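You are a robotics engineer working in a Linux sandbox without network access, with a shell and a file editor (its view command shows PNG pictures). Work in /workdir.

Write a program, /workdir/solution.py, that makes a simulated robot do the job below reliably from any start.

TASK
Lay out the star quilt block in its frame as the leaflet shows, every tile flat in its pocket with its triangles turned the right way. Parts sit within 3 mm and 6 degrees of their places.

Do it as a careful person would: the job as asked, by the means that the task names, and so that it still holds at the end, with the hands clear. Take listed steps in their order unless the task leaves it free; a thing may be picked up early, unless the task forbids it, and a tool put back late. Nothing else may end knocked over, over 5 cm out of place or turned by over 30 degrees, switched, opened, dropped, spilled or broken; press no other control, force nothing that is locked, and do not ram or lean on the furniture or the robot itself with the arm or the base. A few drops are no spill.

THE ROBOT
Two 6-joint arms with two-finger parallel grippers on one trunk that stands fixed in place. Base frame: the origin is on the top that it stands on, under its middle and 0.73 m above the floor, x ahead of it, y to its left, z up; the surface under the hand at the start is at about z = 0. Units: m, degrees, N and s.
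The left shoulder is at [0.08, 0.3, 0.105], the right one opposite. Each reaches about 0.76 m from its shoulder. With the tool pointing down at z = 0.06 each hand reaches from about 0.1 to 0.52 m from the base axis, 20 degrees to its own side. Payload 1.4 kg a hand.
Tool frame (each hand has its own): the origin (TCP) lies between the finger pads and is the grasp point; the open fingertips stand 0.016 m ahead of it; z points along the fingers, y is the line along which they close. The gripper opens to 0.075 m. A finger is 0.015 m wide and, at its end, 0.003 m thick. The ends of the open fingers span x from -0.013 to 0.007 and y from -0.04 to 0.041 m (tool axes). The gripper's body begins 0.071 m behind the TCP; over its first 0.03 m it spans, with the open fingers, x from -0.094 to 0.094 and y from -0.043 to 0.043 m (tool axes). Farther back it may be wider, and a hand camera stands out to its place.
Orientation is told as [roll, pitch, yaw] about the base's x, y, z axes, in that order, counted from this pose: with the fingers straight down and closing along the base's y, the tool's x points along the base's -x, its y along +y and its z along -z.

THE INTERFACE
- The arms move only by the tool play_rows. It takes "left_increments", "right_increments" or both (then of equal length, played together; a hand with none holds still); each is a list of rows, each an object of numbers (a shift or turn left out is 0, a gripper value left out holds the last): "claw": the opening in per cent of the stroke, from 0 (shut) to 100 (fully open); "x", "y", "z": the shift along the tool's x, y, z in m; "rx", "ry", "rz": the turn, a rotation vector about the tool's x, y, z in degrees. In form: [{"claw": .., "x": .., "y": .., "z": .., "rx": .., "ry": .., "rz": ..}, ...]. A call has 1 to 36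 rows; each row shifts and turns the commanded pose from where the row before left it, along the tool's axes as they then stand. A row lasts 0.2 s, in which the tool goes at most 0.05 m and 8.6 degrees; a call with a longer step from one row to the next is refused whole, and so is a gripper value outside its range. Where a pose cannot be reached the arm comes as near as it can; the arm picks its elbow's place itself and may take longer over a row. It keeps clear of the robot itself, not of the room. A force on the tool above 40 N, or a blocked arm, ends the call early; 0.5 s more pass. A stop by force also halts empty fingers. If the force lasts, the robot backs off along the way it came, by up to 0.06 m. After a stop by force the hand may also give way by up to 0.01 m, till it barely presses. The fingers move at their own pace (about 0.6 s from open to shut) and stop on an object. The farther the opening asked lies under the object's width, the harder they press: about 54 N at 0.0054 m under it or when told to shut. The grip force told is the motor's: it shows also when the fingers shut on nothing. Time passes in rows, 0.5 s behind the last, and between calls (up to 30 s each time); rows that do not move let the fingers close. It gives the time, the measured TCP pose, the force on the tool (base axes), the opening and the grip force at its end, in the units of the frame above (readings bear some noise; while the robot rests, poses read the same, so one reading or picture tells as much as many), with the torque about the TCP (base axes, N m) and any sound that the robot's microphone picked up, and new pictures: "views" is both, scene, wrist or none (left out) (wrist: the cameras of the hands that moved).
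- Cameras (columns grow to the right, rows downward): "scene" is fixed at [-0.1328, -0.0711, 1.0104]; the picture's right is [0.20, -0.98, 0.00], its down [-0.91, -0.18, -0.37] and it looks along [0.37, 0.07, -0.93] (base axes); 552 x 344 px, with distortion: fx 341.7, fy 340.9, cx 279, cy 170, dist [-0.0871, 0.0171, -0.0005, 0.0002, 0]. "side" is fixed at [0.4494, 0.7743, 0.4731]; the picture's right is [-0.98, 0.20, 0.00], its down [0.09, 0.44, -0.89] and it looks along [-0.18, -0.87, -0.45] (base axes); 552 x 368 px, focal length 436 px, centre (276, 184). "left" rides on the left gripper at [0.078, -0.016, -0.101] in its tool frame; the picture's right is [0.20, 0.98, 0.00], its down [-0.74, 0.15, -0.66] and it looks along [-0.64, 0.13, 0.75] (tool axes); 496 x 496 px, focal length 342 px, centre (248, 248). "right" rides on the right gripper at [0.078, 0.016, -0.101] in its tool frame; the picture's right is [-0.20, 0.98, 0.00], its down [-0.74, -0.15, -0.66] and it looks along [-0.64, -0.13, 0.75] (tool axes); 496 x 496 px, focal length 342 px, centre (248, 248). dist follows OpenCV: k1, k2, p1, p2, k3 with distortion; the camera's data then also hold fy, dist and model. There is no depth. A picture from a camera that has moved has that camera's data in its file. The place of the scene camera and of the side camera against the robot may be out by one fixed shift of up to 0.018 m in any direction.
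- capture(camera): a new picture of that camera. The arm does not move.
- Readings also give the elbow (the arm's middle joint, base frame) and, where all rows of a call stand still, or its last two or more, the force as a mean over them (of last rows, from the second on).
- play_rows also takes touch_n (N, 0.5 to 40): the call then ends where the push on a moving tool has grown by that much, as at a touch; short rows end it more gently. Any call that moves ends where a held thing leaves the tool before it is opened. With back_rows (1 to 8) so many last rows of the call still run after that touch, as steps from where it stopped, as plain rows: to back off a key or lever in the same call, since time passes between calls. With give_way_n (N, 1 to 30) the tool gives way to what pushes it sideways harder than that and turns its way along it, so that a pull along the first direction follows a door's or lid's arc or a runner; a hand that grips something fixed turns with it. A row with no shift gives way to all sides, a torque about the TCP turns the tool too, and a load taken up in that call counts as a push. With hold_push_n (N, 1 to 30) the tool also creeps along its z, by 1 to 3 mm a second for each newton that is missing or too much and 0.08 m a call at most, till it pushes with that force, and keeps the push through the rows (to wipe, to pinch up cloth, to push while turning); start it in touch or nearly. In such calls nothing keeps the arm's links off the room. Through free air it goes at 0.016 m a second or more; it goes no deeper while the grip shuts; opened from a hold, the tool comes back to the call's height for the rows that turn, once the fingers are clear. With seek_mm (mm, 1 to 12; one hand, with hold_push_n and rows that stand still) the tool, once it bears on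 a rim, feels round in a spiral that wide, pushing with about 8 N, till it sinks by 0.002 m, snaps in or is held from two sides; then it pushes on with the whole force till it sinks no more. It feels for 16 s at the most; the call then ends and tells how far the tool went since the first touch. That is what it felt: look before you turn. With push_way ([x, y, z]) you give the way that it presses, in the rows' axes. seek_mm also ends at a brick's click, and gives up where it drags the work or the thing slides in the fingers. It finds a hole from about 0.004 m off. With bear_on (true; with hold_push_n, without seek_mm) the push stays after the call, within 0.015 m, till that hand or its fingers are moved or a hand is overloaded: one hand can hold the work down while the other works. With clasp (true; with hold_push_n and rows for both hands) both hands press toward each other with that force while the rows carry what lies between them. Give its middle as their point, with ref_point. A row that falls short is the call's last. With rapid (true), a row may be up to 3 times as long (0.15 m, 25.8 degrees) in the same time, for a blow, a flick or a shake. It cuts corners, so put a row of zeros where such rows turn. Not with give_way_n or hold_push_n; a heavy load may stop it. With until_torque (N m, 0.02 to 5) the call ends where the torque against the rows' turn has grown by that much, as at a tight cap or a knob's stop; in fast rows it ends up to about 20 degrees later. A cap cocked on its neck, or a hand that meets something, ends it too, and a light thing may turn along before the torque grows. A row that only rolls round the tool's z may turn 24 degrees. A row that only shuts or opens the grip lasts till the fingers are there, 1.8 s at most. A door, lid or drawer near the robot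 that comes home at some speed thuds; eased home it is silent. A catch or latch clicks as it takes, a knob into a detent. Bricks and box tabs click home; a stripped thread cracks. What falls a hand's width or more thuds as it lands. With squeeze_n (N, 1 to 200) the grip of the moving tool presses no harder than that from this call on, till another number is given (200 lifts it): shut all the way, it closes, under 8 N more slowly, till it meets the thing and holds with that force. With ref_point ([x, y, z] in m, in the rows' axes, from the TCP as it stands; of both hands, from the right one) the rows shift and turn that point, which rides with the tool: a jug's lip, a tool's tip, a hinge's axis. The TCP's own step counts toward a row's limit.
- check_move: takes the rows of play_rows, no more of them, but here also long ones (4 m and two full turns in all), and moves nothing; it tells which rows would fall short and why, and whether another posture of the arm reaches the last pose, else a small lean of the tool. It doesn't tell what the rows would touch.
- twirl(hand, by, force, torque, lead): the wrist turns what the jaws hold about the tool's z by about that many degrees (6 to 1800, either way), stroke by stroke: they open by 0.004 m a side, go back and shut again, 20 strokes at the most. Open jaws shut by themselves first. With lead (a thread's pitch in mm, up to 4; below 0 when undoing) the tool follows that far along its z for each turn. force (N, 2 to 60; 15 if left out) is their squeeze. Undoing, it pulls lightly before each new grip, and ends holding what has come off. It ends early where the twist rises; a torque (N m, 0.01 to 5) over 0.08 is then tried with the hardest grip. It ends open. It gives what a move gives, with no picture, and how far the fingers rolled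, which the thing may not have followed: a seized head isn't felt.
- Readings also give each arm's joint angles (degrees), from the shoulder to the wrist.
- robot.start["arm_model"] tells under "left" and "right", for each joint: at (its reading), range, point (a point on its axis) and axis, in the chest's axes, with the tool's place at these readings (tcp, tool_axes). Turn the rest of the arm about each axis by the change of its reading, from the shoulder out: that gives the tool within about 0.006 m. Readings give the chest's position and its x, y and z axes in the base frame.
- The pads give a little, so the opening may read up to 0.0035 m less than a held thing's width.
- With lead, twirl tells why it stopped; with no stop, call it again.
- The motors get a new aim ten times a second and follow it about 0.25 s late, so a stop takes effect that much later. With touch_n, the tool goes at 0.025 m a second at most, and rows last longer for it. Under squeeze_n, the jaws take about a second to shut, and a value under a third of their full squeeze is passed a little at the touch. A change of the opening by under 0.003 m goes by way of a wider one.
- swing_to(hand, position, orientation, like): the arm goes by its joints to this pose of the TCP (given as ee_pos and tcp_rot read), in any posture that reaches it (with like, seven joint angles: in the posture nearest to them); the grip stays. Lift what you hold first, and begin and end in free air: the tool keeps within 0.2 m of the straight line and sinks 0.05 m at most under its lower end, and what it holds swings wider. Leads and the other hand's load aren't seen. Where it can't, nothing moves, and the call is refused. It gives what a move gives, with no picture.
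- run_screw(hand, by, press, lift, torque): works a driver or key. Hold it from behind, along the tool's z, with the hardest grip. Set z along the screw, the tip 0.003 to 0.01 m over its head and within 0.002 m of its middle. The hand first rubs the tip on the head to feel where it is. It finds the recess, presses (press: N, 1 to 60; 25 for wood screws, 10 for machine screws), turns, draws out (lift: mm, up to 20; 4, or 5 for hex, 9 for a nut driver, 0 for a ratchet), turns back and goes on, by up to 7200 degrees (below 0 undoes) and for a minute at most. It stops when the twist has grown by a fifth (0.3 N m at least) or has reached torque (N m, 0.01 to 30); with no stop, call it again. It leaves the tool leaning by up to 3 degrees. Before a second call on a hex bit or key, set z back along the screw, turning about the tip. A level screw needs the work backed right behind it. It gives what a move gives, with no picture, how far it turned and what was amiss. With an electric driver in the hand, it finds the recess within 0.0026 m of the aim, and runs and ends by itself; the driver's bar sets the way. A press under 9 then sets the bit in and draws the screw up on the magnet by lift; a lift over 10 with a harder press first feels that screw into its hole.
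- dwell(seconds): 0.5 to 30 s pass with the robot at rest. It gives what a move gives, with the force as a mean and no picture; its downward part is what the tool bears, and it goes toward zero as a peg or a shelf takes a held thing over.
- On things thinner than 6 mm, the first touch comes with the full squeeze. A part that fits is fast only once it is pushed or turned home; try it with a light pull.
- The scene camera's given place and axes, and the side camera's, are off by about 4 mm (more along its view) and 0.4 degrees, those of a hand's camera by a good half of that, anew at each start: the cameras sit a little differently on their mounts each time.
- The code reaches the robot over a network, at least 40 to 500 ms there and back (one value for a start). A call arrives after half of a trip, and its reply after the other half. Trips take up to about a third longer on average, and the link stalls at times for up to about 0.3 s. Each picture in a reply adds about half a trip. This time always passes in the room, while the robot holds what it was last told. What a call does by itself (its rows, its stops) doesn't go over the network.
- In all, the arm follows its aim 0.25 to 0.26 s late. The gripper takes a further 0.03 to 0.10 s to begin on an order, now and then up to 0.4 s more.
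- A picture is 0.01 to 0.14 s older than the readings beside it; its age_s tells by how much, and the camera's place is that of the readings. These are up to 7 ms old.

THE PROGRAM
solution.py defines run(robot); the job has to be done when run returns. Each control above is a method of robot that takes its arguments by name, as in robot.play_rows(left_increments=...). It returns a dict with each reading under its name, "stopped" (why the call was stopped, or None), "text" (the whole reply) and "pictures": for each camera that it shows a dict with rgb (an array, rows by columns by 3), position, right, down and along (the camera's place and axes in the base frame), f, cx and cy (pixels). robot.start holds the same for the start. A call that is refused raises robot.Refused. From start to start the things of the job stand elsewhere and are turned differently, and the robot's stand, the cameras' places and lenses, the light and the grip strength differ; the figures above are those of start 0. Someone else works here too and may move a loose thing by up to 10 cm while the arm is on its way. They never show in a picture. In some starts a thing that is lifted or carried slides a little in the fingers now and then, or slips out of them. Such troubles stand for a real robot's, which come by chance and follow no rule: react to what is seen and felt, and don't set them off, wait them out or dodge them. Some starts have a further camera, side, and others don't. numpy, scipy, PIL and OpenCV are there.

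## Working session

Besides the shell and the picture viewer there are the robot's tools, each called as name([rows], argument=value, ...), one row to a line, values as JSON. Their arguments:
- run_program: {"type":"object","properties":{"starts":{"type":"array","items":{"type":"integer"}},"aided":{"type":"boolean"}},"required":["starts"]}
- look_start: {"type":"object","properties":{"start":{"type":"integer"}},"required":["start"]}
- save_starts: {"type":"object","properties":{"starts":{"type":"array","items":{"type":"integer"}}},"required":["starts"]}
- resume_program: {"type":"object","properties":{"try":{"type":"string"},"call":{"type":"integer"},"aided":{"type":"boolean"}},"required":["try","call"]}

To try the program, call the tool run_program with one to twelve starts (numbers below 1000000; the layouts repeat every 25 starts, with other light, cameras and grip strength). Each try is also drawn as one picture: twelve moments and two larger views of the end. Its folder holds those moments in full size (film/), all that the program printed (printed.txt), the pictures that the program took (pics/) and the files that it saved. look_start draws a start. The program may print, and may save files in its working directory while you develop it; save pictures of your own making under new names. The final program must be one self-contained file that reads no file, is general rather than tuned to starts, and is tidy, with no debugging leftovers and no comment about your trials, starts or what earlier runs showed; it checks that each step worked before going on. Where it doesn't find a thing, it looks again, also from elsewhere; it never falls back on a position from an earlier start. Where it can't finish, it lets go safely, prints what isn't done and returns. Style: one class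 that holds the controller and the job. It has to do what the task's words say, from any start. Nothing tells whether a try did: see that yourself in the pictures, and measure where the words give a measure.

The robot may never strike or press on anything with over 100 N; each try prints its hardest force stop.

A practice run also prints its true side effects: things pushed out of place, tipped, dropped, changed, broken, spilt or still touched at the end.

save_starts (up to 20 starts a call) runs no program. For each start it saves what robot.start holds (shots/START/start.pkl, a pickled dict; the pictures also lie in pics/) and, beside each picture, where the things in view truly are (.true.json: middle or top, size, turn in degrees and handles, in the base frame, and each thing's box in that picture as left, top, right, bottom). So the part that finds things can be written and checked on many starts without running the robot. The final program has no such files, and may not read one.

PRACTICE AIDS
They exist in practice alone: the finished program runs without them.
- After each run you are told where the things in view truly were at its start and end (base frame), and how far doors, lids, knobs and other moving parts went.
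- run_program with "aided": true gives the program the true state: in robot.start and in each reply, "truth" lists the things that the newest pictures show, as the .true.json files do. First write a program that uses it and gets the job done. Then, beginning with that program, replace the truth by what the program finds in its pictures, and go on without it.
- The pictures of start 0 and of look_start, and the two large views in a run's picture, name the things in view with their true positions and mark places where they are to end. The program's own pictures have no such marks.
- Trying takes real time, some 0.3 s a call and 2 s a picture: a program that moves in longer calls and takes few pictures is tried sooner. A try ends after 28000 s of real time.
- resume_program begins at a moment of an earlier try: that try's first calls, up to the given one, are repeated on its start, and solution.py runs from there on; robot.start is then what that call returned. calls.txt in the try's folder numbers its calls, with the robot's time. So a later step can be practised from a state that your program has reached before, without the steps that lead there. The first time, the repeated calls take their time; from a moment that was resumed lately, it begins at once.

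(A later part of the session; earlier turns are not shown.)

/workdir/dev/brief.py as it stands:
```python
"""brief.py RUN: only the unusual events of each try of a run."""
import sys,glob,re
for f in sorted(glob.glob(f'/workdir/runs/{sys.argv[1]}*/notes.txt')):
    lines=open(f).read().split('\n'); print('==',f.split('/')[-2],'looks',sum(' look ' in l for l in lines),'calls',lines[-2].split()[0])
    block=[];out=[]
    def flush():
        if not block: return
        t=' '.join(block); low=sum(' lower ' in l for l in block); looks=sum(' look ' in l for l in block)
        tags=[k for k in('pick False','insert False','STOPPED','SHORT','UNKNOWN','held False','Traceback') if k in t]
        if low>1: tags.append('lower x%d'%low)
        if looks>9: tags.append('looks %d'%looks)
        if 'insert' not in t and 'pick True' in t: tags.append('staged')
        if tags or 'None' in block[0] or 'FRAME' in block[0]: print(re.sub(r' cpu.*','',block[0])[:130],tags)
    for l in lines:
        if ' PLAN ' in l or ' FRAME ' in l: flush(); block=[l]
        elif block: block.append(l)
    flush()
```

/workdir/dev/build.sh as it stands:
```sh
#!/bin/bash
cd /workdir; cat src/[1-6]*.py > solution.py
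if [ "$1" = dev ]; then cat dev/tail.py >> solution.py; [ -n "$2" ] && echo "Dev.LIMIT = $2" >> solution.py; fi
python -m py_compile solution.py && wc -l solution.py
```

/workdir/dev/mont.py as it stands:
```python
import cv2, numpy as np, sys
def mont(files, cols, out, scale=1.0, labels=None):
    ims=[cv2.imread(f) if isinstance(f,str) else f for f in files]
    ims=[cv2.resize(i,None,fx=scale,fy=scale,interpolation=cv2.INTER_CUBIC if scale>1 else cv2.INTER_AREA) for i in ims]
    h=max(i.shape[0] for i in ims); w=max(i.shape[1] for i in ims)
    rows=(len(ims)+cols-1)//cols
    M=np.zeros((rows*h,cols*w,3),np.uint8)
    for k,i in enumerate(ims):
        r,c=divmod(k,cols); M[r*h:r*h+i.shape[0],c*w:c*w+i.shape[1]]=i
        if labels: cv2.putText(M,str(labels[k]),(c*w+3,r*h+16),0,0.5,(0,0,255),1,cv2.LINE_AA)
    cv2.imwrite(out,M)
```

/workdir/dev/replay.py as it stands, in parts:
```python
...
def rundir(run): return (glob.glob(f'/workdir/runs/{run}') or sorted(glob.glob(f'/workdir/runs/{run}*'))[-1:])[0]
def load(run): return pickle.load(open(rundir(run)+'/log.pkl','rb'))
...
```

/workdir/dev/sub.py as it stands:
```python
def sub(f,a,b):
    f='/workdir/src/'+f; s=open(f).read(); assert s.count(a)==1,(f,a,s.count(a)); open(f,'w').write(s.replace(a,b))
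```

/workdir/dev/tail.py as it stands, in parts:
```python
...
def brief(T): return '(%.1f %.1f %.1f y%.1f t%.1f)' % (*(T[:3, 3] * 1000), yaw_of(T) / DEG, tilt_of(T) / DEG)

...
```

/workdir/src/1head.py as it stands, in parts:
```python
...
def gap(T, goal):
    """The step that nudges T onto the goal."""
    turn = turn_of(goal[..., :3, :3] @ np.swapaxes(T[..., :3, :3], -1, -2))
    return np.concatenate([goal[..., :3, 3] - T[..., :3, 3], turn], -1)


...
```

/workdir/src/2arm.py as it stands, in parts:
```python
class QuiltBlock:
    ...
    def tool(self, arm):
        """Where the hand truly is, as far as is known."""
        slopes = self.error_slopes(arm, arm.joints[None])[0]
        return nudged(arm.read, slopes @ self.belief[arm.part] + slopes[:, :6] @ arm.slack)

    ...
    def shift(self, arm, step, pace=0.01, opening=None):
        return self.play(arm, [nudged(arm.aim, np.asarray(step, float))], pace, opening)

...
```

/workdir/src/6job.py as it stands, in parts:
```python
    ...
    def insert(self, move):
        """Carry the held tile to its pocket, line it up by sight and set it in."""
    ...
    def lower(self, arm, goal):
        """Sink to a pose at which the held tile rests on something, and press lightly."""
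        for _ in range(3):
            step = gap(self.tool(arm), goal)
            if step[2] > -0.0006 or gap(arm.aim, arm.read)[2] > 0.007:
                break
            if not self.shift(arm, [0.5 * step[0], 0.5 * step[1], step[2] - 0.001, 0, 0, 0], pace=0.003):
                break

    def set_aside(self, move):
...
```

```bash
cd /workdir; python - <<'E'
import sys; sys.path.insert(0,'dev')
from sub import sub
sub('6job.py','''            if step[2] > -0.0006 or gap(arm.aim, arm.read)[2] > 0.007:
                break
            if not self.shift(arm, [0.5 * step[0], 0.5 * step[1], step[2] - 0.001, 0, 0, 0], pace=0.003):
                break
''','''            spare = 0.011 - gap(arm.aim, arm.read)[2]
            sink = max(step[2] - 0.001, -spare) if attempt else step[2] - 0.001
            if step[2] > -0.0006 or spare < 0.001:
                break
            if not self.shift(arm, [0.5 * step[0], 0.5 * step[1], sink, 0, 0, 0], pace=0.003):
                break
''')
sub('6job.py','''        for _ in range(3):
            step = gap(self.tool(arm), goal)
''','''        for attempt in range(3):
            step = gap(self.tool(arm), goal)
''')
E
dev/build.sh dev
```

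```text
1442 solution.py
```

run_program(starts=[27,29,30,31,32,33,34,42,45,47,48,49], aided=true)

```text
start 27: the program ran to its end; ended at 555 s after 518 calls; force stops 0; side effects: none; picture: runs/011_start27/film.png
truly, at the start (base frame, m): blue pinwheel tile middle [0.222, -0.268, 0.021], turned -5.0 degrees; blue pinwheel tile middle [0.301, -0.365, 0.021], turned 4.0 degrees; blue pinwheel tile middle [0.246, -0.514, 0.01], turned 168.0 degrees; blue pinwheel tile middle [0.382, 0.068, 0.021], turned -91.0 degrees; gold point tile middle [0.222, 0.142, 0.021], turned 0.0 degrees; gold point tile middle [0.39, -0.416, 0.021], turned -98.0 degrees; gold point tile middle [0.141, 0.051, 0.01], turned 3.0 degrees; gold point tile middle [0.302, -0.268, 0.021], turned 2.0 degrees; gold point tile middle [0.181, -0.506, 0.01], turned -173.0 degrees; gold point tile middle [0.184, -0.413, 0.021], turned -155.0 degrees; gold point tile middle [0.316, 0.207, 0.021], turned -27.0 degrees; gold point tile middle [0.302, 0.068, 0.021], turned -89.0 degrees; green square tile middle [0.382, 0.142, 0.021], turned -91.0 degrees; green square tile middle [0.382, -0.268, 0.021], turned 177.0 degrees; green square tile middle [0.302, 0.142, 0.021], turned -178.0 degrees; green square tile middle [0.222, 0.216, 0.021], turned -177.0 degrees
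truly, at the end (base frame, m): blue pinwheel tile middle [0.329, -0.074, 0.029], turned 90.0 degrees; blue pinwheel tile middle [0.329, -0.127, 0.029], turned 0.0 degrees; blue pinwheel tile middle [0.277, -0.072, 0.029], turned 180.0 degrees; blue pinwheel tile middle [0.276, -0.125, 0.029], turned -90.0 degrees; gold point tile middle [0.277, -0.178, 0.029], turned -90.0 degrees; gold point tile middle [0.382, -0.125, 0.029], turned 0.0 degrees; gold point tile middle [0.328, -0.178, 0.029], turned 180.0 degrees; gold point tile middle [0.223, -0.125, 0.029], turned 90.0 degrees; gold point tile middle [0.33, -0.021, 0.029], turned 90.0 degrees; gold point tile middle [0.276, -0.02, 0.029], turned 0.0 degrees; gold point tile middle [0.223, -0.074, 0.029], turned 180.0 degrees; gold point tile middle [0.381, -0.074, 0.029], turned -90.0 degrees; green square tile middle [0.223, -0.178, 0.029], turned 179.0 degrees; green square tile middle [0.381, -0.178, 0.029], turned -180.0 degrees; green square tile middle [0.224, -0.02, 0.029], turned -90.0 degrees; green square tile middle [0.382, -0.02, 0.029], turned 179.0 degrees
The star block is laid out.

start 29: the program ran to its end; ended at 582 s after 476 calls; force stops 0; side effects: none; picture: runs/011_start29/film.png
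truly, at the start (base frame, m): blue pinwheel tile middle [0.222, -0.368, 0.021], turned -5.0 degrees; blue pinwheel tile middle [0.302, -0.442, 0.021], turned -180.0 degrees; blue pinwheel tile middle [0.363, -0.518, 0.021], turned -7.0 degrees; blue pinwheel tile middle [0.382, -0.032, 0.021], turned -91.0 degrees; gold point tile middle [0.222, 0.042, 0.021], turned 0.0 degrees; gold point tile middle [0.382, -0.442, 0.021], turned 4.0 degrees; gold point tile middle [0.132, 0.005, 0.01], turned -130.0 degrees; gold point tile middle [0.302, -0.368, 0.021], turned 2.0 degrees; gold point tile middle [0.199, -0.53, 0.021], turned -131.0 degrees; gold point tile middle [0.174, -0.437, 0.021], turned -93.0 degrees; gold point tile middle [0.302, 0.116, 0.021], turned 4.0 degrees; gold point tile middle [0.302, -0.032, 0.021], turned -89.0 degrees; green square tile middle [0.407, 0.087, 0.021], turned -137.0 degrees; green square tile middle [0.386, -0.356, 0.021], turned 24.0 degrees; green square tile middle [0.302, 0.042, 0.021], turned -178.0 degrees; green square tile middle [0.217, 0.131, 0.021], turned -53.0 degrees
truly, at the end (base frame, m): blue pinwheel tile middle [0.275, -0.225, 0.029], turned -90.0 degrees; blue pinwheel tile middle [0.275, -0.173, 0.029], turned -180.0 degrees; blue pinwheel tile middle [0.327, -0.172, 0.029], turned 90.0 degrees; blue pinwheel tile middle [0.328, -0.226, 0.029], turned 0.0 degrees; gold point tile middle [0.381, -0.174, 0.029], turned -90.0 degrees; gold point tile middle [0.38, -0.225, 0.029], turned 0.0 degrees; gold point tile middle [0.223, -0.224, 0.029], turned 90.0 degrees; gold point tile middle [0.327, -0.278, 0.029], turned 180.0 degrees; gold point tile middle [0.276, -0.278, 0.029], turned -90.0 degrees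; gold point tile middle [0.329, -0.121, 0.029], turned 90.0 degrees; gold point tile middle [0.276, -0.119, 0.029], turned 0.0 degrees; gold point tile middle [0.223, -0.173, 0.029], turned 180.0 degrees; green square tile middle [0.223, -0.12, 0.029], turned 179.0 degrees; green square tile middle [0.223, -0.278, 0.029], turned 90.0 degrees; green square tile middle [0.381, -0.121, 0.029], turned 90.0 degrees; green square tile middle [0.38, -0.279, 0.029], turned -90.0 degrees
The star block is laid out.

start 30: the program ran to its end; ended at 567 s after 460 calls; force stops 0; side effects: none; picture: runs/011_start30/film.png
truly, at the start (base frame, m): blue pinwheel tile middle [0.195, -0.36, 0.021], turned -115.0 degrees; blue pinwheel tile middle [0.302, -0.442, 0.021], turned -180.0 degrees; blue pinwheel tile middle [0.271, -0.531, 0.021], turned -168.0 degrees; blue pinwheel tile middle [0.382, -0.032, 0.021], turned -91.0 degrees; gold point tile middle [0.135, -0.007, 0.01], turned 59.0 degrees; gold point tile middle [0.369, -0.508, 0.021], turned -138.0 degrees; gold point tile middle [0.137, -0.098, 0.01], turned 111.0 degrees; gold point tile middle [0.302, -0.368, 0.021], turned 2.0 degrees; gold point tile middle [0.131, -0.54, 0.01], turned -116.0 degrees; gold point tile middle [0.2, -0.475, 0.021], turned 101.0 degrees; gold point tile middle [0.306, 0.128, 0.021], turned -162.0 degrees; gold point tile middle [0.302, -0.032, 0.021], turned -89.0 degrees; green square tile middle [0.394, 0.033, 0.021], turned 174.0 degrees; green square tile middle [0.382, -0.368, 0.021], turned 177.0 degrees; green square tile middle [0.302, 0.042, 0.021], turned -178.0 degrees; green square tile middle [0.133, 0.069, 0.01], turned 35.0 degrees
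truly, at the end (base frame, m): blue pinwheel tile middle [0.329, -0.227, 0.029], turned 1.0 degrees; blue pinwheel tile middle [0.276, -0.174, 0.029], turned -180.0 degrees; blue pinwheel tile middle [0.277, -0.227, 0.029], turned -90.0 degrees; blue pinwheel tile middle [0.328, -0.175, 0.029], turned 90.0 degrees; gold point tile middle [0.381, -0.226, 0.029], turned 0.0 degrees; gold point tile middle [0.381, -0.174, 0.029], turned -90.0 degrees; gold point tile middle [0.329, -0.122, 0.029], turned 90.0 degrees; gold point tile middle [0.224, -0.226, 0.029], turned 90.0 degrees; gold point tile middle [0.277, -0.121, 0.029], turned 0.0 degrees; gold point tile middle [0.224, -0.174, 0.029], turned -180.0 degrees; gold point tile middle [0.276, -0.28, 0.029], turned -90.0 degrees; gold point tile middle [0.33, -0.279, 0.029], turned -180.0 degrees; green square tile middle [0.381, -0.122, 0.029], turned -179.0 degrees; green square tile middle [0.382, -0.279, 0.029], turned -179.0 degrees; green square tile middle [0.224, -0.122, 0.029], turned -89.0 degrees; green square tile middle [0.224, -0.28, 0.029], turned -89.0 degrees
The star block is laid out.

start 31: the program ran to its end; ended at 820 s after 534 calls; force stops 0; side effects: none; picture: runs/011_start31/film.png
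truly, at the start (base frame, m): blue pinwheel tile middle [0.234, -0.311, 0.021], turned 36.0 degrees; blue pinwheel tile middle [0.302, -0.392, 0.021], turned -180.0 degrees; blue pinwheel tile middle [0.318, -0.565, 0.01], turned -11.0 degrees; blue pinwheel tile middle [0.382, 0.018, 0.021], turned -91.0 degrees; gold point tile middle [0.222, 0.092, 0.021], turned 0.0 degrees; gold point tile middle [0.469, -0.437, 0.01], turned -122.0 degrees; gold point tile middle [0.182, 0.014, 0.021], turned -118.0 degrees; gold point tile middle [0.302, -0.318, 0.021], turned 2.0 degrees; gold point tile middle [0.208, -0.51, 0.017], turned -168.0 degrees; gold point tile middle [0.222, -0.392, 0.021], turned -176.0 degrees; gold point tile middle [0.302, 0.166, 0.021], turned 4.0 degrees; gold point tile middle [0.291, 0.013, 0.021], turned 159.0 degrees; green square tile middle [0.446, 0.096, 0.017], turned 0.0 degrees; green square tile middle [0.382, -0.318, 0.021], turned 177.0 degrees; green square tile middle [0.352, 0.102, 0.021], turned -164.0 degrees; green square tile middle [0.189, 0.166, 0.021], turned -67.0 degrees
truly, at the end (base frame, m): blue pinwheel tile middle [0.275, -0.176, 0.029], turned -90.0 degrees; blue pinwheel tile middle [0.276, -0.124, 0.029], turned -180.0 degrees; blue pinwheel tile middle [0.328, -0.124, 0.029], turned 90.0 degrees; blue pinwheel tile middle [0.328, -0.176, 0.029], turned 0.0 degrees; gold point tile middle [0.381, -0.177, 0.029], turned 0.0 degrees; gold point tile middle [0.276, -0.072, 0.029], turned 0.0 degrees; gold point tile middle [0.223, -0.177, 0.029], turned 90.0 degrees; gold point tile middle [0.329, -0.072, 0.029], turned 90.0 degrees; gold point tile middle [0.381, -0.123, 0.029], turned -90.0 degrees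; gold point tile middle [0.327, -0.229, 0.029], turned 180.0 degrees; gold point tile middle [0.223, -0.125, 0.029], turned 180.0 degrees; gold point tile middle [0.276, -0.229, 0.029], turned -90.0 degrees; green square tile middle [0.223, -0.071, 0.029], turned -90.0 degrees; green square tile middle [0.38, -0.229, 0.029], turned -180.0 degrees; green square tile middle [0.381, -0.071, 0.029], turned -180.0 degrees; green square tile middle [0.222, -0.228, 0.029], turned -90.0 degrees
The star block is laid out.

start 32: the program ran to its end; ended at 653 s after 534 calls; force stops 0; side effects: none; picture: runs/011_start32/film.png
truly, at the start (base frame, m): blue pinwheel tile middle [0.226, -0.381, 0.021], turned -32.0 degrees; blue pinwheel tile middle [0.302, -0.442, 0.021], turned -180.0 degrees; blue pinwheel tile middle [0.329, -0.558, 0.017], turned -10.0 degrees; blue pinwheel tile middle [0.373, -0.037, 0.021], turned 131.0 degrees; gold point tile middle [0.134, 0.01, 0.01], turned -39.0 degrees; gold point tile middle [0.403, -0.459, 0.021], turned 39.0 degrees; gold point tile middle [0.222, -0.032, 0.021], turned -93.0 degrees; gold point tile middle [0.302, -0.368, 0.021], turned 2.0 degrees; gold point tile middle [0.177, -0.588, 0.01], turned 42.0 degrees; gold point tile middle [0.143, -0.443, 0.016], turned -53.0 degrees; gold point tile middle [0.302, 0.116, 0.021], turned 4.0 degrees; gold point tile middle [0.302, -0.032, 0.021], turned -89.0 degrees; green square tile middle [0.391, 0.056, 0.021], turned -154.0 degrees; green square tile middle [0.372, -0.356, 0.021], turned 53.0 degrees; green square tile middle [0.292, 0.028, 0.021], turned 177.0 degrees; green square tile middle [0.191, 0.085, 0.021], turned -45.0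 degrees
truly, at the end (base frame, m): blue pinwheel tile middle [0.276, -0.225, 0.029], turned -90.0 degrees; blue pinwheel tile middle [0.33, -0.226, 0.029], turned 0.0 degrees; blue pinwheel tile middle [0.276, -0.173, 0.029], turned -180.0 degrees; blue pinwheel tile middle [0.33, -0.174, 0.029], turned 90.0 degrees; gold point tile middle [0.277, -0.121, 0.029], turned 0.0 degrees; gold point tile middle [0.382, -0.224, 0.029], turned 0.0 degrees; gold point tile middle [0.225, -0.174, 0.029], turned -180.0 degrees; gold point tile middle [0.328, -0.121, 0.029], turned 90.0 degrees; gold point tile middle [0.224, -0.225, 0.029], turned 90.0 degrees; gold point tile middle [0.277, -0.278, 0.029], turned -89.0 degrees; gold point tile middle [0.381, -0.172, 0.029], turned -90.0 degrees; gold point tile middle [0.331, -0.277, 0.029], turned -180.0 degrees; green square tile middle [0.223, -0.122, 0.029], turned -89.0 degrees; green square tile middle [0.383, -0.278, 0.029], turned 1.0 degrees; green square tile middle [0.381, -0.12, 0.029], turned -179.0 degrees; green square tile middle [0.225, -0.279, 0.029], turned -179.0 degrees
The star block is laid out.

start 33: the program ran to its end; ended at 748 s after 523 calls; force stops 0; side effects: none; picture: runs/011_start33/film.png
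truly, at the start (base frame, m): blue pinwheel tile middle [0.222, -0.068, 0.021], turned -5.0 degrees; blue pinwheel tile middle [0.319, -0.201, 0.021], turned 134.0 degrees; blue pinwheel tile middle [0.317, -0.299, 0.01], turned -50.0 degrees; blue pinwheel tile middle [0.382, 0.268, 0.021], turned -91.0 degrees; gold point tile middle [0.222, 0.342, 0.021], turned 0.0 degrees; gold point tile middle [0.457, -0.17, 0.016], turned 52.0 degrees; gold point tile middle [0.222, 0.268, 0.021], turned -93.0 degrees; gold point tile middle [0.302, -0.068, 0.021], turned 2.0 degrees; gold point tile middle [0.2, -0.269, 0.016], turned -112.0 degrees; gold point tile middle [0.222, -0.142, 0.021], turned -176.0 degrees; gold point tile middle [0.284, 0.438, 0.021], turned 169.0 degrees; gold point tile middle [0.302, 0.268, 0.021], turned -89.0 degrees; green square tile middle [0.396, 0.367, 0.021], turned -158.0 degrees; green square tile middle [0.382, -0.068, 0.021], turned 177.0 degrees; green square tile middle [0.302, 0.342, 0.021], turned -178.0 degrees; green square tile middle [0.193, 0.409, 0.021], turned -176.0 degrees
truly, at the end (base frame, m): blue pinwheel tile middle [0.328, 0.127, 0.029], turned 89.0 degrees; blue pinwheel tile middle [0.275, 0.073, 0.029], turned -90.0 degrees; blue pinwheel tile middle [0.327, 0.074, 0.029], turned 0.0 degrees; blue pinwheel tile middle [0.275, 0.125, 0.029], turned 180.0 degrees; gold point tile middle [0.277, 0.179, 0.029], turned 0.0 degrees; gold point tile middle [0.327, 0.021, 0.029], turned -180.0 degrees; gold point tile middle [0.381, 0.126, 0.029], turned -90.0 degrees; gold point tile middle [0.38, 0.074, 0.029], turned 0.0 degrees; gold point tile middle [0.223, 0.073, 0.029], turned 89.0 degrees; gold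 point tile middle [0.276, 0.021, 0.029], turned -90.0 degrees; gold point tile middle [0.328, 0.178, 0.029], turned 90.0 degrees; gold point tile middle [0.224, 0.127, 0.029], turned 180.0 degrees; green square tile middle [0.223, 0.022, 0.029], turned 0.0 degrees; green square tile middle [0.38, 0.021, 0.029], turned -180.0 degrees; green square tile middle [0.381, 0.178, 0.029], turned 0.0 degrees; green square tile middle [0.223, 0.18, 0.029], turned 90.0 degrees
The star block is laid out.

start 34: the program ran to its end; ended at 720 s after 540 calls; force stops 0; side effects: none; picture: runs/011_start34/film.png
truly, at the start (base frame, m): blue pinwheel tile middle [0.222, -0.268, 0.021], turned -5.0 degrees; blue pinwheel tile middle [0.302, -0.342, 0.021], turned -180.0 degrees; blue pinwheel tile middle [0.337, -0.464, 0.017], turned -144.0 degrees; blue pinwheel tile middle [0.382, 0.068, 0.021], turned -91.0 degrees; gold point tile middle [0.188, 0.137, 0.021], turned 144.0 degrees; gold point tile middle [0.444, -0.379, 0.018], turned -43.0 degrees; gold point tile middle [0.222, 0.068, 0.021], turned -93.0 degrees; gold point tile middle [0.302, -0.268, 0.021], turned 2.0 degrees; gold point tile middle [0.255, -0.502, 0.01], turned 159.0 degrees; gold point tile middle [0.202, -0.384, 0.021], turned 154.0 degrees; gold point tile middle [0.322, 0.238, 0.021], turned -73.0 degrees; gold point tile middle [0.284, 0.069, 0.021], turned 83.0 degrees; green square tile middle [0.444, 0.154, 0.018], turned -22.0 degrees; green square tile middle [0.382, -0.268, 0.021], turned 177.0 degrees; green square tile middle [0.317, 0.154, 0.021], turned 155.0 degrees; green square tile middle [0.222, 0.216, 0.021], turned -177.0 degrees
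truly, at the end (base frame, m): blue pinwheel tile middle [0.327, -0.074, 0.029], turned 90.0 degrees; blue pinwheel tile middle [0.329, -0.126, 0.029], turned 0.0 degrees; blue pinwheel tile middle [0.276, -0.073, 0.029], turned -180.0 degrees; blue pinwheel tile middle [0.275, -0.126, 0.029], turned -90.0 degrees; gold point tile middle [0.327, -0.021, 0.029], turned 90.0 degrees; gold point tile middle [0.329, -0.179, 0.029], turned -179.0 degrees; gold point tile middle [0.223, -0.127, 0.029], turned 90.0 degrees; gold point tile middle [0.381, -0.125, 0.029], turned 0.0 degrees; gold point tile middle [0.38, -0.073, 0.029], turned -89.0 degrees; gold point tile middle [0.277, -0.18, 0.029], turned -90.0 degrees; gold point tile middle [0.222, -0.075, 0.029], turned -180.0 degrees; gold point tile middle [0.274, -0.021, 0.029], turned 0.0 degrees; green square tile middle [0.222, -0.021, 0.029], turned 90.0 degrees; green square tile middle [0.223, -0.179, 0.029], turned -180.0 degrees; green square tile middle [0.38, -0.179, 0.029], turned 91.0 degrees; green square tile middle [0.38, -0.02, 0.029], turned 90.0 degrees
The star block is laid out.

start 42: the program ran to its end; ended at 704 s after 514 calls; force stops 0; side effects: none; picture: runs/011_start42/film.png
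truly, at the start (base frame, m): blue pinwheel tile middle [0.222, -0.268, 0.021], turned -5.0 degrees; blue pinwheel tile middle [0.328, -0.386, 0.021], turned -96.0 degrees; blue pinwheel tile middle [0.364, -0.479, 0.01], turned -6.0 degrees; blue pinwheel tile middle [0.382, 0.068, 0.021], turned -91.0 degrees; gold point tile middle [0.222, 0.142, 0.021], turned 0.0 degrees; gold point tile middle [0.475, -0.377, 0.01], turned 64.0 degrees; gold point tile middle [0.222, 0.068, 0.021], turned -93.0 degrees; gold point tile middle [0.302, -0.268, 0.021], turned 2.0 degrees; gold point tile middle [0.201, -0.424, 0.021], turned -158.0 degrees; gold point tile middle [0.222, -0.342, 0.021], turned -176.0 degrees; gold point tile middle [0.254, 0.21, 0.021], turned 162.0 degrees; gold point tile middle [0.302, 0.068, 0.021], turned -89.0 degrees; green square tile middle [0.455, 0.19, 0.016], turned -60.0 degrees; green square tile middle [0.382, -0.268, 0.021], turned 177.0 degrees; green square tile middle [0.302, 0.142, 0.021], turned -178.0 degrees; green square tile middle [0.177, 0.239, 0.021], turned 131.0 degrees
truly, at the end (base frame, m): blue pinwheel tile middle [0.33, -0.074, 0.029], turned 91.0 degrees; blue pinwheel tile middle [0.276, -0.126, 0.029], turned -89.0 degrees; blue pinwheel tile middle [0.329, -0.125, 0.029], turned 0.0 degrees; blue pinwheel tile middle [0.276, -0.074, 0.029], turned -179.0 degrees; gold point tile middle [0.276, -0.021, 0.029], turned 0.0 degrees; gold point tile middle [0.382, -0.124, 0.029], turned 1.0 degrees; gold point tile middle [0.224, -0.127, 0.029], turned 91.0 degrees; gold point tile middle [0.328, -0.02, 0.029], turned 91.0 degrees; gold point tile middle [0.331, -0.179, 0.029], turned -179.0 degrees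; gold point tile middle [0.278, -0.178, 0.029], turned -90.0 degrees; gold point tile middle [0.225, -0.075, 0.029], turned -179.0 degrees; gold point tile middle [0.382, -0.073, 0.029], turned -89.0 degrees; green square tile middle [0.381, -0.02, 0.029], turned 0.0 degrees; green square tile middle [0.224, -0.178, 0.029], turned -179.0 degrees; green square tile middle [0.383, -0.177, 0.029], turned 91.0 degrees; green square tile middle [0.223, -0.021, 0.029], turned 90.0 degrees
The star block is laid out.

start 45: the program ran to its end; ended at 791 s after 670 calls; force stops 0; side effects: none; picture: runs/011_start45/film.png
truly, at the start (base frame, m): blue pinwheel tile middle [0.157, -0.074, 0.016], turned 0.0 degrees; blue pinwheel tile middle [0.302, -0.142, 0.021], turned -180.0 degrees; blue pinwheel tile middle [0.294, -0.284, 0.01], turned 104.0 degrees; blue pinwheel tile middle [0.382, 0.268, 0.021], turned -91.0 degrees; gold point tile middle [0.151, 0.331, 0.016], turned 133.0 degrees; gold point tile middle [0.376, -0.208, 0.021], turned -126.0 degrees; gold point tile middle [0.139, 0.248, 0.01], turned -171.0 degrees; gold point tile middle [0.302, -0.068, 0.021], turned 2.0 degrees; gold point tile middle [0.224, -0.273, 0.01], turned 179.0 degrees; gold point tile middle [0.178, -0.181, 0.021], turned -32.0 degrees; gold point tile middle [0.288, 0.419, 0.021], turned -11.0 degrees; gold point tile middle [0.302, 0.268, 0.021], turned -89.0 degrees; green square tile middle [0.367, 0.362, 0.021], turned -174.0 degrees; green square tile middle [0.382, -0.068, 0.021], turned 177.0 degrees; green square tile middle [0.289, 0.346, 0.021], turned 58.0 degrees; green square tile middle [0.153, 0.434, 0.017], turned -54.0 degrees
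truly, at the end (base frame, m): blue pinwheel tile middle [0.329, 0.128, 0.029], turned 89.0 degrees; blue pinwheel tile middle [0.277, 0.074, 0.029], turned -90.0 degrees; blue pinwheel tile middle [0.328, 0.075, 0.029], turned -1.0 degrees; blue pinwheel tile middle [0.276, 0.128, 0.029], turned 179.0 degrees; gold point tile middle [0.278, 0.181, 0.029], turned -1.0 degrees; gold point tile middle [0.276, 0.022, 0.029], turned -90.0 degrees; gold point tile middle [0.329, 0.18, 0.029], turned 89.0 degrees; gold point tile middle [0.223, 0.129, 0.029], turned 179.0 degrees; gold point tile middle [0.329, 0.021, 0.029], turned 179.0 degrees; gold point tile middle [0.224, 0.076, 0.029], turned 89.0 degrees; gold point tile middle [0.382, 0.127, 0.029], turned -91.0 degrees; gold point tile middle [0.382, 0.075, 0.029], turned -1.0 degrees; green square tile middle [0.225, 0.181, 0.029], turned 0.0 degrees; green square tile middle [0.381, 0.021, 0.029], turned 179.0 degrees; green square tile middle [0.223, 0.023, 0.029], turned -1.0 degrees; green square tile middle [0.383, 0.179, 0.029], turned -91.0 degrees
The star block is laid out.

start 47: the program ran to its end; ended at 548 s after 537 calls; force stops 0; side effects: none; picture: runs/011_start47/film.png
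truly, at the start (base frame, m): blue pinwheel tile middle [0.148, -0.243, 0.01], turned 92.0 degrees; blue pinwheel tile middle [0.302, -0.342, 0.021], turned -180.0 degrees; blue pinwheel tile middle [0.266, -0.479, 0.01], turned 87.0 degrees; blue pinwheel tile middle [0.382, 0.068, 0.021], turned -91.0 degrees; gold point tile middle [0.222, 0.142, 0.021], turned 0.0 degrees; gold point tile middle [0.41, -0.381, 0.021], turned 87.0 degrees; gold point tile middle [0.153, 0.099, 0.017], turned -149.0 degrees; gold point tile middle [0.302, -0.268, 0.021], turned 2.0 degrees; gold point tile middle [0.222, -0.416, 0.021], turned 94.0 degrees; gold point tile middle [0.222, -0.342, 0.021], turned -176.0 degrees; gold point tile middle [0.344, 0.226, 0.021], turned 130.0 degrees; gold point tile middle [0.302, 0.068, 0.021], turned -89.0 degrees; green square tile middle [0.427, 0.162, 0.021], turned -109.0 degrees; green square tile middle [0.382, -0.268, 0.021], turned 177.0 degrees; green square tile middle [0.34, 0.136, 0.021], turned 54.0 degrees; green square tile middle [0.189, 0.231, 0.021], turned -118.0 degrees
truly, at the end (base frame, m): blue pinwheel tile middle [0.329, -0.075, 0.029], turned 89.0 degrees; blue pinwheel tile middle [0.327, -0.127, 0.029], turned 0.0 degrees; blue pinwheel tile middle [0.276, -0.073, 0.029], turned 180.0 degrees; blue pinwheel tile middle [0.276, -0.127, 0.029], turned -90.0 degrees; gold point tile middle [0.275, -0.022, 0.029], turned 0.0 degrees; gold point tile middle [0.276, -0.179, 0.029], turned -90.0 degrees; gold point tile middle [0.328, -0.022, 0.029], turned 90.0 degrees; gold point tile middle [0.38, -0.126, 0.029], turned 0.0 degrees; gold point tile middle [0.223, -0.126, 0.029], turned 90.0 degrees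; gold point tile middle [0.328, -0.179, 0.029], turned 180.0 degrees; gold point tile middle [0.223, -0.075, 0.029], turned 180.0 degrees; gold point tile middle [0.381, -0.075, 0.029], turned -90.0 degrees; green square tile middle [0.224, -0.021, 0.029], turned 179.0 degrees; green square tile middle [0.381, -0.18, 0.029], turned 180.0 degrees; green square tile middle [0.38, -0.023, 0.029], turned 90.0 degrees; green square tile middle [0.222, -0.18, 0.029], turned 90.0 degrees
The star block is laid out.

start 48: the program ran to its end; ended at 560 s after 545 calls; force stops 0; side effects: none; picture: runs/011_start48/film.png
truly, at the start (base frame, m): blue pinwheel tile middle [0.205, -0.156, 0.021], turned -31.0 degrees; blue pinwheel tile middle [0.302, -0.242, 0.021], turned -180.0 degrees; blue pinwheel tile middle [0.266, -0.411, 0.01], turned 102.0 degrees; blue pinwheel tile middle [0.365, 0.178, 0.021], turned -18.0 degrees; gold point tile middle [0.189, 0.258, 0.021], turned 90.0 degrees; gold point tile middle [0.359, -0.235, 0.021], turned -91.0 degrees; gold point tile middle [0.146, 0.152, 0.01], turned -79.0 degrees; gold point tile middle [0.302, -0.168, 0.021], turned 2.0 degrees; gold point tile middle [0.181, -0.356, 0.018], turned -36.0 degrees; gold point tile middle [0.142, -0.247, 0.01], turned 88.0 degrees; gold point tile middle [0.302, 0.316, 0.021], turned 4.0 degrees; gold point tile middle [0.302, 0.168, 0.021], turned -89.0 degrees; green square tile middle [0.382, 0.242, 0.021], turned -91.0 degrees; green square tile middle [0.396, -0.173, 0.021], turned -103.0 degrees; green square tile middle [0.256, 0.241, 0.021], turned -81.0 degrees; green square tile middle [0.222, 0.316, 0.021], turned -177.0 degrees
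truly, at the end (base frame, m): blue pinwheel tile middle [0.328, -0.028, 0.029], turned 0.0 degrees; blue pinwheel tile middle [0.276, 0.025, 0.029], turned 180.0 degrees; blue pinwheel tile middle [0.275, -0.028, 0.029], turned -90.0 degrees; blue pinwheel tile middle [0.329, 0.026, 0.029], turned 90.0 degrees; gold point tile middle [0.224, -0.026, 0.029], turned 90.0 degrees; gold point tile middle [0.224, 0.027, 0.029], turned 180.0 degrees; gold point tile middle [0.277, 0.079, 0.029], turned 0.0 degrees; gold point tile middle [0.381, 0.025, 0.029], turned -90.0 degrees; gold point tile middle [0.381, -0.028, 0.029], turned 0.0 degrees; gold point tile middle [0.328, -0.079, 0.029], turned 180.0 degrees; gold point tile middle [0.275, -0.079, 0.029], turned -90.0 degrees; gold point tile middle [0.33, 0.079, 0.029], turned 90.0 degrees; green square tile middle [0.382, 0.078, 0.029], turned -91.0 degrees; green square tile middle [0.381, -0.079, 0.029], turned -90.0 degrees; green square tile middle [0.224, 0.079, 0.029], turned -90.0 degrees; green square tile middle [0.224, -0.08, 0.029], turned -1.0 degrees
The star block is laid out.

start 49: the program ran to its end; ended at 529 s after 489 calls; force stops 0; side effects: none; picture: runs/011_start49/film.png
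truly, at the start (base frame, m): blue pinwheel tile middle [0.222, -0.368, 0.021], turned -5.0 degrees; blue pinwheel tile middle [0.256, -0.439, 0.021], turned -103.0 degrees; blue pinwheel tile middle [0.271, -0.596, 0.01], turned -55.0 degrees; blue pinwheel tile middle [0.382, -0.032, 0.021], turned -91.0 degrees; gold point tile middle [0.153, 0.01, 0.016], turned 8.0 degrees; gold point tile middle [0.382, -0.467, 0.021], turned -72.0 degrees; gold point tile middle [0.222, -0.032, 0.021], turned -93.0 degrees; gold point tile middle [0.317, -0.362, 0.021], turned -86.0 degrees; gold point tile middle [0.155, -0.586, 0.01], turned -142.0 degrees; gold point tile middle [0.174, -0.438, 0.021], turned 168.0 degrees; gold point tile middle [0.256, 0.121, 0.021], turned -83.0 degrees; gold point tile middle [0.302, -0.032, 0.021], turned -89.0 degrees; green square tile middle [0.382, 0.042, 0.021], turned -91.0 degrees; green square tile middle [0.382, -0.368, 0.021], turned 177.0 degrees; green square tile middle [0.302, 0.042, 0.021], turned -178.0 degrees; green square tile middle [0.145, 0.091, 0.016], turned -132.0 degrees
truly, at the end (base frame, m): blue pinwheel tile middle [0.276, -0.227, 0.029], turned -90.0 degrees; blue pinwheel tile middle [0.276, -0.174, 0.029], turned -180.0 degrees; blue pinwheel tile middle [0.327, -0.174, 0.029], turned 90.0 degrees; blue pinwheel tile middle [0.328, -0.226, 0.029], turned 0.0 degrees; gold point tile middle [0.277, -0.122, 0.029], turned 0.0 degrees; gold point tile middle [0.381, -0.227, 0.029], turned 0.0 degrees; gold point tile middle [0.276, -0.279, 0.029], turned -90.0 degrees; gold point tile middle [0.328, -0.121, 0.029], turned 90.0 degrees; gold point tile middle [0.223, -0.226, 0.029], turned 90.0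 degrees; gold point tile middle [0.224, -0.175, 0.029], turned 180.0 degrees; gold point tile middle [0.381, -0.175, 0.029], turned -90.0 degrees; gold point tile middle [0.327, -0.28, 0.029], turned 180.0 degrees; green square tile middle [0.223, -0.122, 0.029], turned 179.0 degrees; green square tile middle [0.223, -0.279, 0.029], turned 91.0 degrees; green square tile middle [0.381, -0.122, 0.029], turned 90.0 degrees; green square tile middle [0.381, -0.28, 0.029], turned 90.0 degrees
The star block is laid out.
```

```bash
cd /workdir; ls runs/011_start45/ runs/011_start45/film | head -40; python dev/brief.py 011 | grep -v "\['pick False'\]" | cut -c1-170
```

```text
runs/011_start45/:
calls.txt
film
film.png
log.pkl
notes.txt
pics
printed.txt
solution.py

runs/011_start45/film:
00_0s.png
01_34s.png
02_61s.png
03_97s.png
04_141s.png
05_197s.png
06_249s.png
07_345s.png
08_473s.png
09_616s.png
10_683s.png
11_791s.png
== 011_start27 looks 125 calls 517
26 FRAME (307.7 -105.3 0.0 y-2.5 t0.0) fix [10.7  0.5 -0. ] [4, 8, 4] []
441 PLAN green left (241.9 212.6 22.4 y90.0 t0.0)  grasp 3 (-10, 0, 0) -> (0, 0) ['looks 14']
== 011_start29 looks 117 calls 475
26 FRAME (311.5 -195.8 0.0 y3.0 t0.0) fix [ 0.6  9.3 -0. ] [4, 8, 4] []
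435 PLAN green right (215.7 135.4 22.0 y-50.4 t0.0)  grasp 1 (-10, 0, 0) -> (0, 3) ['looks 12']
== 011_start30 looks 113 calls 459
26 FRAME (299.8 -206.0 0.0 y-0.9 t0.0) fix [ 4.6 -9.9 -0. ] [4, 8, 4] []
417 PLAN green right (396.0 25.1 21.7 y-7.2 t0.0)  grasp 0 (-10, 0, 0) -> (0, 0) ['looks 12']
== 011_start31 looks 119 calls 533
26 FRAME (313.9 -141.5 0.0 y3.1 t0.0) fix [14.5  9.2 -0. ] [4, 8, 4] []
464 PLAN green left (449.2 108.3 17.2 y90.0 t18.9)  grasp 0 (15, 0.011, 0) -> (225.0 18.8 21.0 y-176.9 t0.0) ['staged']
487 PLAN green left (224.0 15.6 20.1 y-178.1 t0.0)  grasp 2 (0, 0, 0) -> (3, 0) ['looks 11']
== 011_start32 looks 128 calls 533
26 FRAME (298.1 -203.7 0.0 y-1.1 t0.0) fix [-16.7   2.6  -0. ] [4, 8, 4] []
223 PLAN gold right (130.6 -447.8 16.7 y126.6 t10.5)  grasp 2 (0, 0, 0) -> (2, 3) ['pick False', 'SHORT']
454 PLAN green left (387.4 53.3 17.7 y114.7 t0.0)  grasp 3 (0, 0, 0) -> (3, 0) ['insert False', 'STOPPED']
467 PLAN green None 0 []
470 PLAN green right (346.5 33.9 19.0 y-104.9 t0.0) rough grasp 1 (-10, 0, 0) -> (3, 0) ['looks 12']
== 011_start33 looks 117 calls 522
26 FRAME (318.2 95.9 0.0 y-0.3 t0.0) fix [ 3.1 -9.7 -0. ] [3, 8, 4] []
337 PLAN gold right (461.9 -181.6 10.8 y-129.4 t12.5)  grasp 3 (15, 0.011, 0) -> (147.2 -103.3 10.0 y89.7 t0.0) ['staged']
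477 PLAN green right (395.1 -75.2 19.9 y-93.7 t0.0)  grasp 1 (-10, 0, 0) -> (0, 3) ['looks 12']
== 011_start34 looks 124 calls 539
26 FRAME (299.6 -96.0 0.0 y1.9 t0.0) fix [-4.9 -9.6 -0. ] [4, 7, 4] []
476 PLAN green left (433.0 163.7 15.5 y-18.8 t17.1)  grasp 1 (15, 0.011, 0) -> (214.2 66.3 21.0 y91.9 t0.0) ['staged']
496 PLAN green left (214.5 62.9 19.9 y-0.2 t0.0)  grasp 0 (0, 0, 0) -> (3, 0) ['looks 12']
== 011_start42 looks 118 calls 513
26 FRAME (299.3 -100.3 0.0 y-1.2 t0.0) fix [ 1.8 14.7 -0. ] [4, 8, 4] []
418 PLAN green right (304.8 141.7 18.9 y-88.7 t0.0)  grasp 2 (-20, 0, 0) -> (0, 3) ['lower x2']
460 PLAN green left (459.1 191.9 15.9 y-150.1 t11.9)  grasp 1 (-20, 0, 0) -> (0, 0) ['looks 13']
== 011_start45 looks 130 calls 668
26 FRAME (314.5 90.7 0.0 y-2.1 t0.0) fix [11.2  0.5 -0. ] [4, 8, 4] []
359 PLAN gold left (166.9 331.0 17.0 y-47.7 t11.2)  grasp 1 (10, 0, 0) -> (2, 0) ['pick False', 'SHORT']
462 PLAN gold left (165.7 332.4 15.6 y-48.1 t12.2)  grasp 1 (15, 0.011, 0) -> (245.1 378.5 21.0 y-2.1 t0.0) ['staged']
605 PLAN green left (171.0 436.6 16.3 y34.6 t13.1)  grasp 1 (0, 0, 0) -> (0, 0) ['looks 14']
== 011_start47 looks 121 calls 536
26 FRAME (312.3 -99.4 0.0 y0.2 t0.0) fix [13.7 -4.1 -0. ] [3, 8, 4] []
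488 PLAN green left (184.5 234.4 19.0 y-116.6 t0.0)  grasp 1 (20, 0, 0) -> (3, 3) ['looks 12']
== 011_start48 looks 124 calls 544
26 FRAME (301.4 -0.7 0.0 y-1.4 t0.0) fix [-7.  -3.8 -0. ] [4, 8, 4] []
429 PLAN green left (221.4 318.4 19.0 y-86.8 t0.0) rough grasp 1 (0, 0, 0) -> (3, 3) ['pick False', 'SHORT']
496 PLAN green right (391.4 -176.7 21.3 y-13.1 t0.0)  grasp 1 (0, 0, 0) -> (0, 3) ['looks 12']
== 011_start49 looks 118 calls 488
26 FRAME (310.0 -205.0 0.0 y-0.8 t0.0) fix [  7.4 -15.7  -0. ] [4, 8, 4] []
436 PLAN green left (388.9 39.4 22.8 y-93.0 t0.0)  grasp 1 (-10, 0, 0) -> (3, 0) ['looks 12']
```

```bash
cd /workdir/dev; cat > drift.py <<'E'
from replay import *
def seated(tr): return np.array([t['centre'][:2] for t in tr if abs(t['centre'][2]-0.029)<0.0006 and t['tilt']<2]).reshape(-1,2)*1000
for run in sys.argv[1:]:
    L=load(run); notes={}
    for l in open(rundir(run)+'/notes.txt'):
        if l[0].isdigit(): notes.setdefault(int(l.split()[0]),[]).append(l.strip())
    prev=None; tot=np.zeros(2); last=0; print('==',run)
    for i,(n,k,o) in enumerate(L):
        if n!='capture': continue
        S=seated(o['truth'])
        if prev is not None and len(S) and len(prev):
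            d=S[:,None]-prev[None]; m=np.linalg.norm(d,axis=2)<6
            if m.sum():
                mv=d[m].mean(0); tot+=mv
                if np.abs(d[m]).mean(0).max()>0.45 and m.sum()>1:
                    txt=[x for j in range(last+2,i+2) for x in notes.get(j,[]) if 'lower' in x or 'let go' in x]
                    print(i+1,m.sum(),mv,'tot',tot,'|',' '.join(txt)[:130])
        prev=S; last=i
E
python drift.py 011_start45 011_start32 011_start42 010_start3
```

```text
== 011_start45
564 14 [0.93 0.  ] tot [0.55 0.61] | 564  let go (-78.0 79.5 29.0 y0.2 t0.0) seated known
590 15 [0.   0.33] tot [0.55 0.95] | 590  let go (78.8 -79.1 29.0 y0.0 t0.0) seated known
== 011_start32
258 8 [1.12 0.5 ] tot [0.79 0.25] | 258  let go (-25.6 78.1 29.0 y-179.7 t0.0) seated known
281 9 [-0.11 -1.  ] tot [ 0.68 -0.75] | 281  let go (-78.0 25.8 29.0 y-0.2 t0.0) seated known
367 12 [0.  0.5] tot [ 0.9  -0.05] | 367  let go (78.4 -25.6 29.0 y-179.7 t0.0) seated known
416 14 [0.07 0.79] tot [0.97 0.89] | 416  let go (78.8 -79.4 29.0 y0.1 t0.0) seated known
== 011_start42
78 2 [-0.5  0. ] tot [-0.5  0. ] | 78  let go (26.3 25.8 29.0 y-90.1 t0.0) seated known
264 9 [ 0.67 -0.11] tot [ 0.08 -0.25] | 264  let go (-25.9 -78.3 29.0 y90.9 t0.0) seated known
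460 14 [-0.07  0.71] tot [ 0.08 -0.01] | 460  let go (78.9 -78.4 29.0 y0.1 t0.0) seated known
== 010_start3
401 12 [ 0.25 -1.  ] tot [-0.19 -1.27] | 401  let go (78.6 26.1 29.0 y89.6 t0.0) seated known
```

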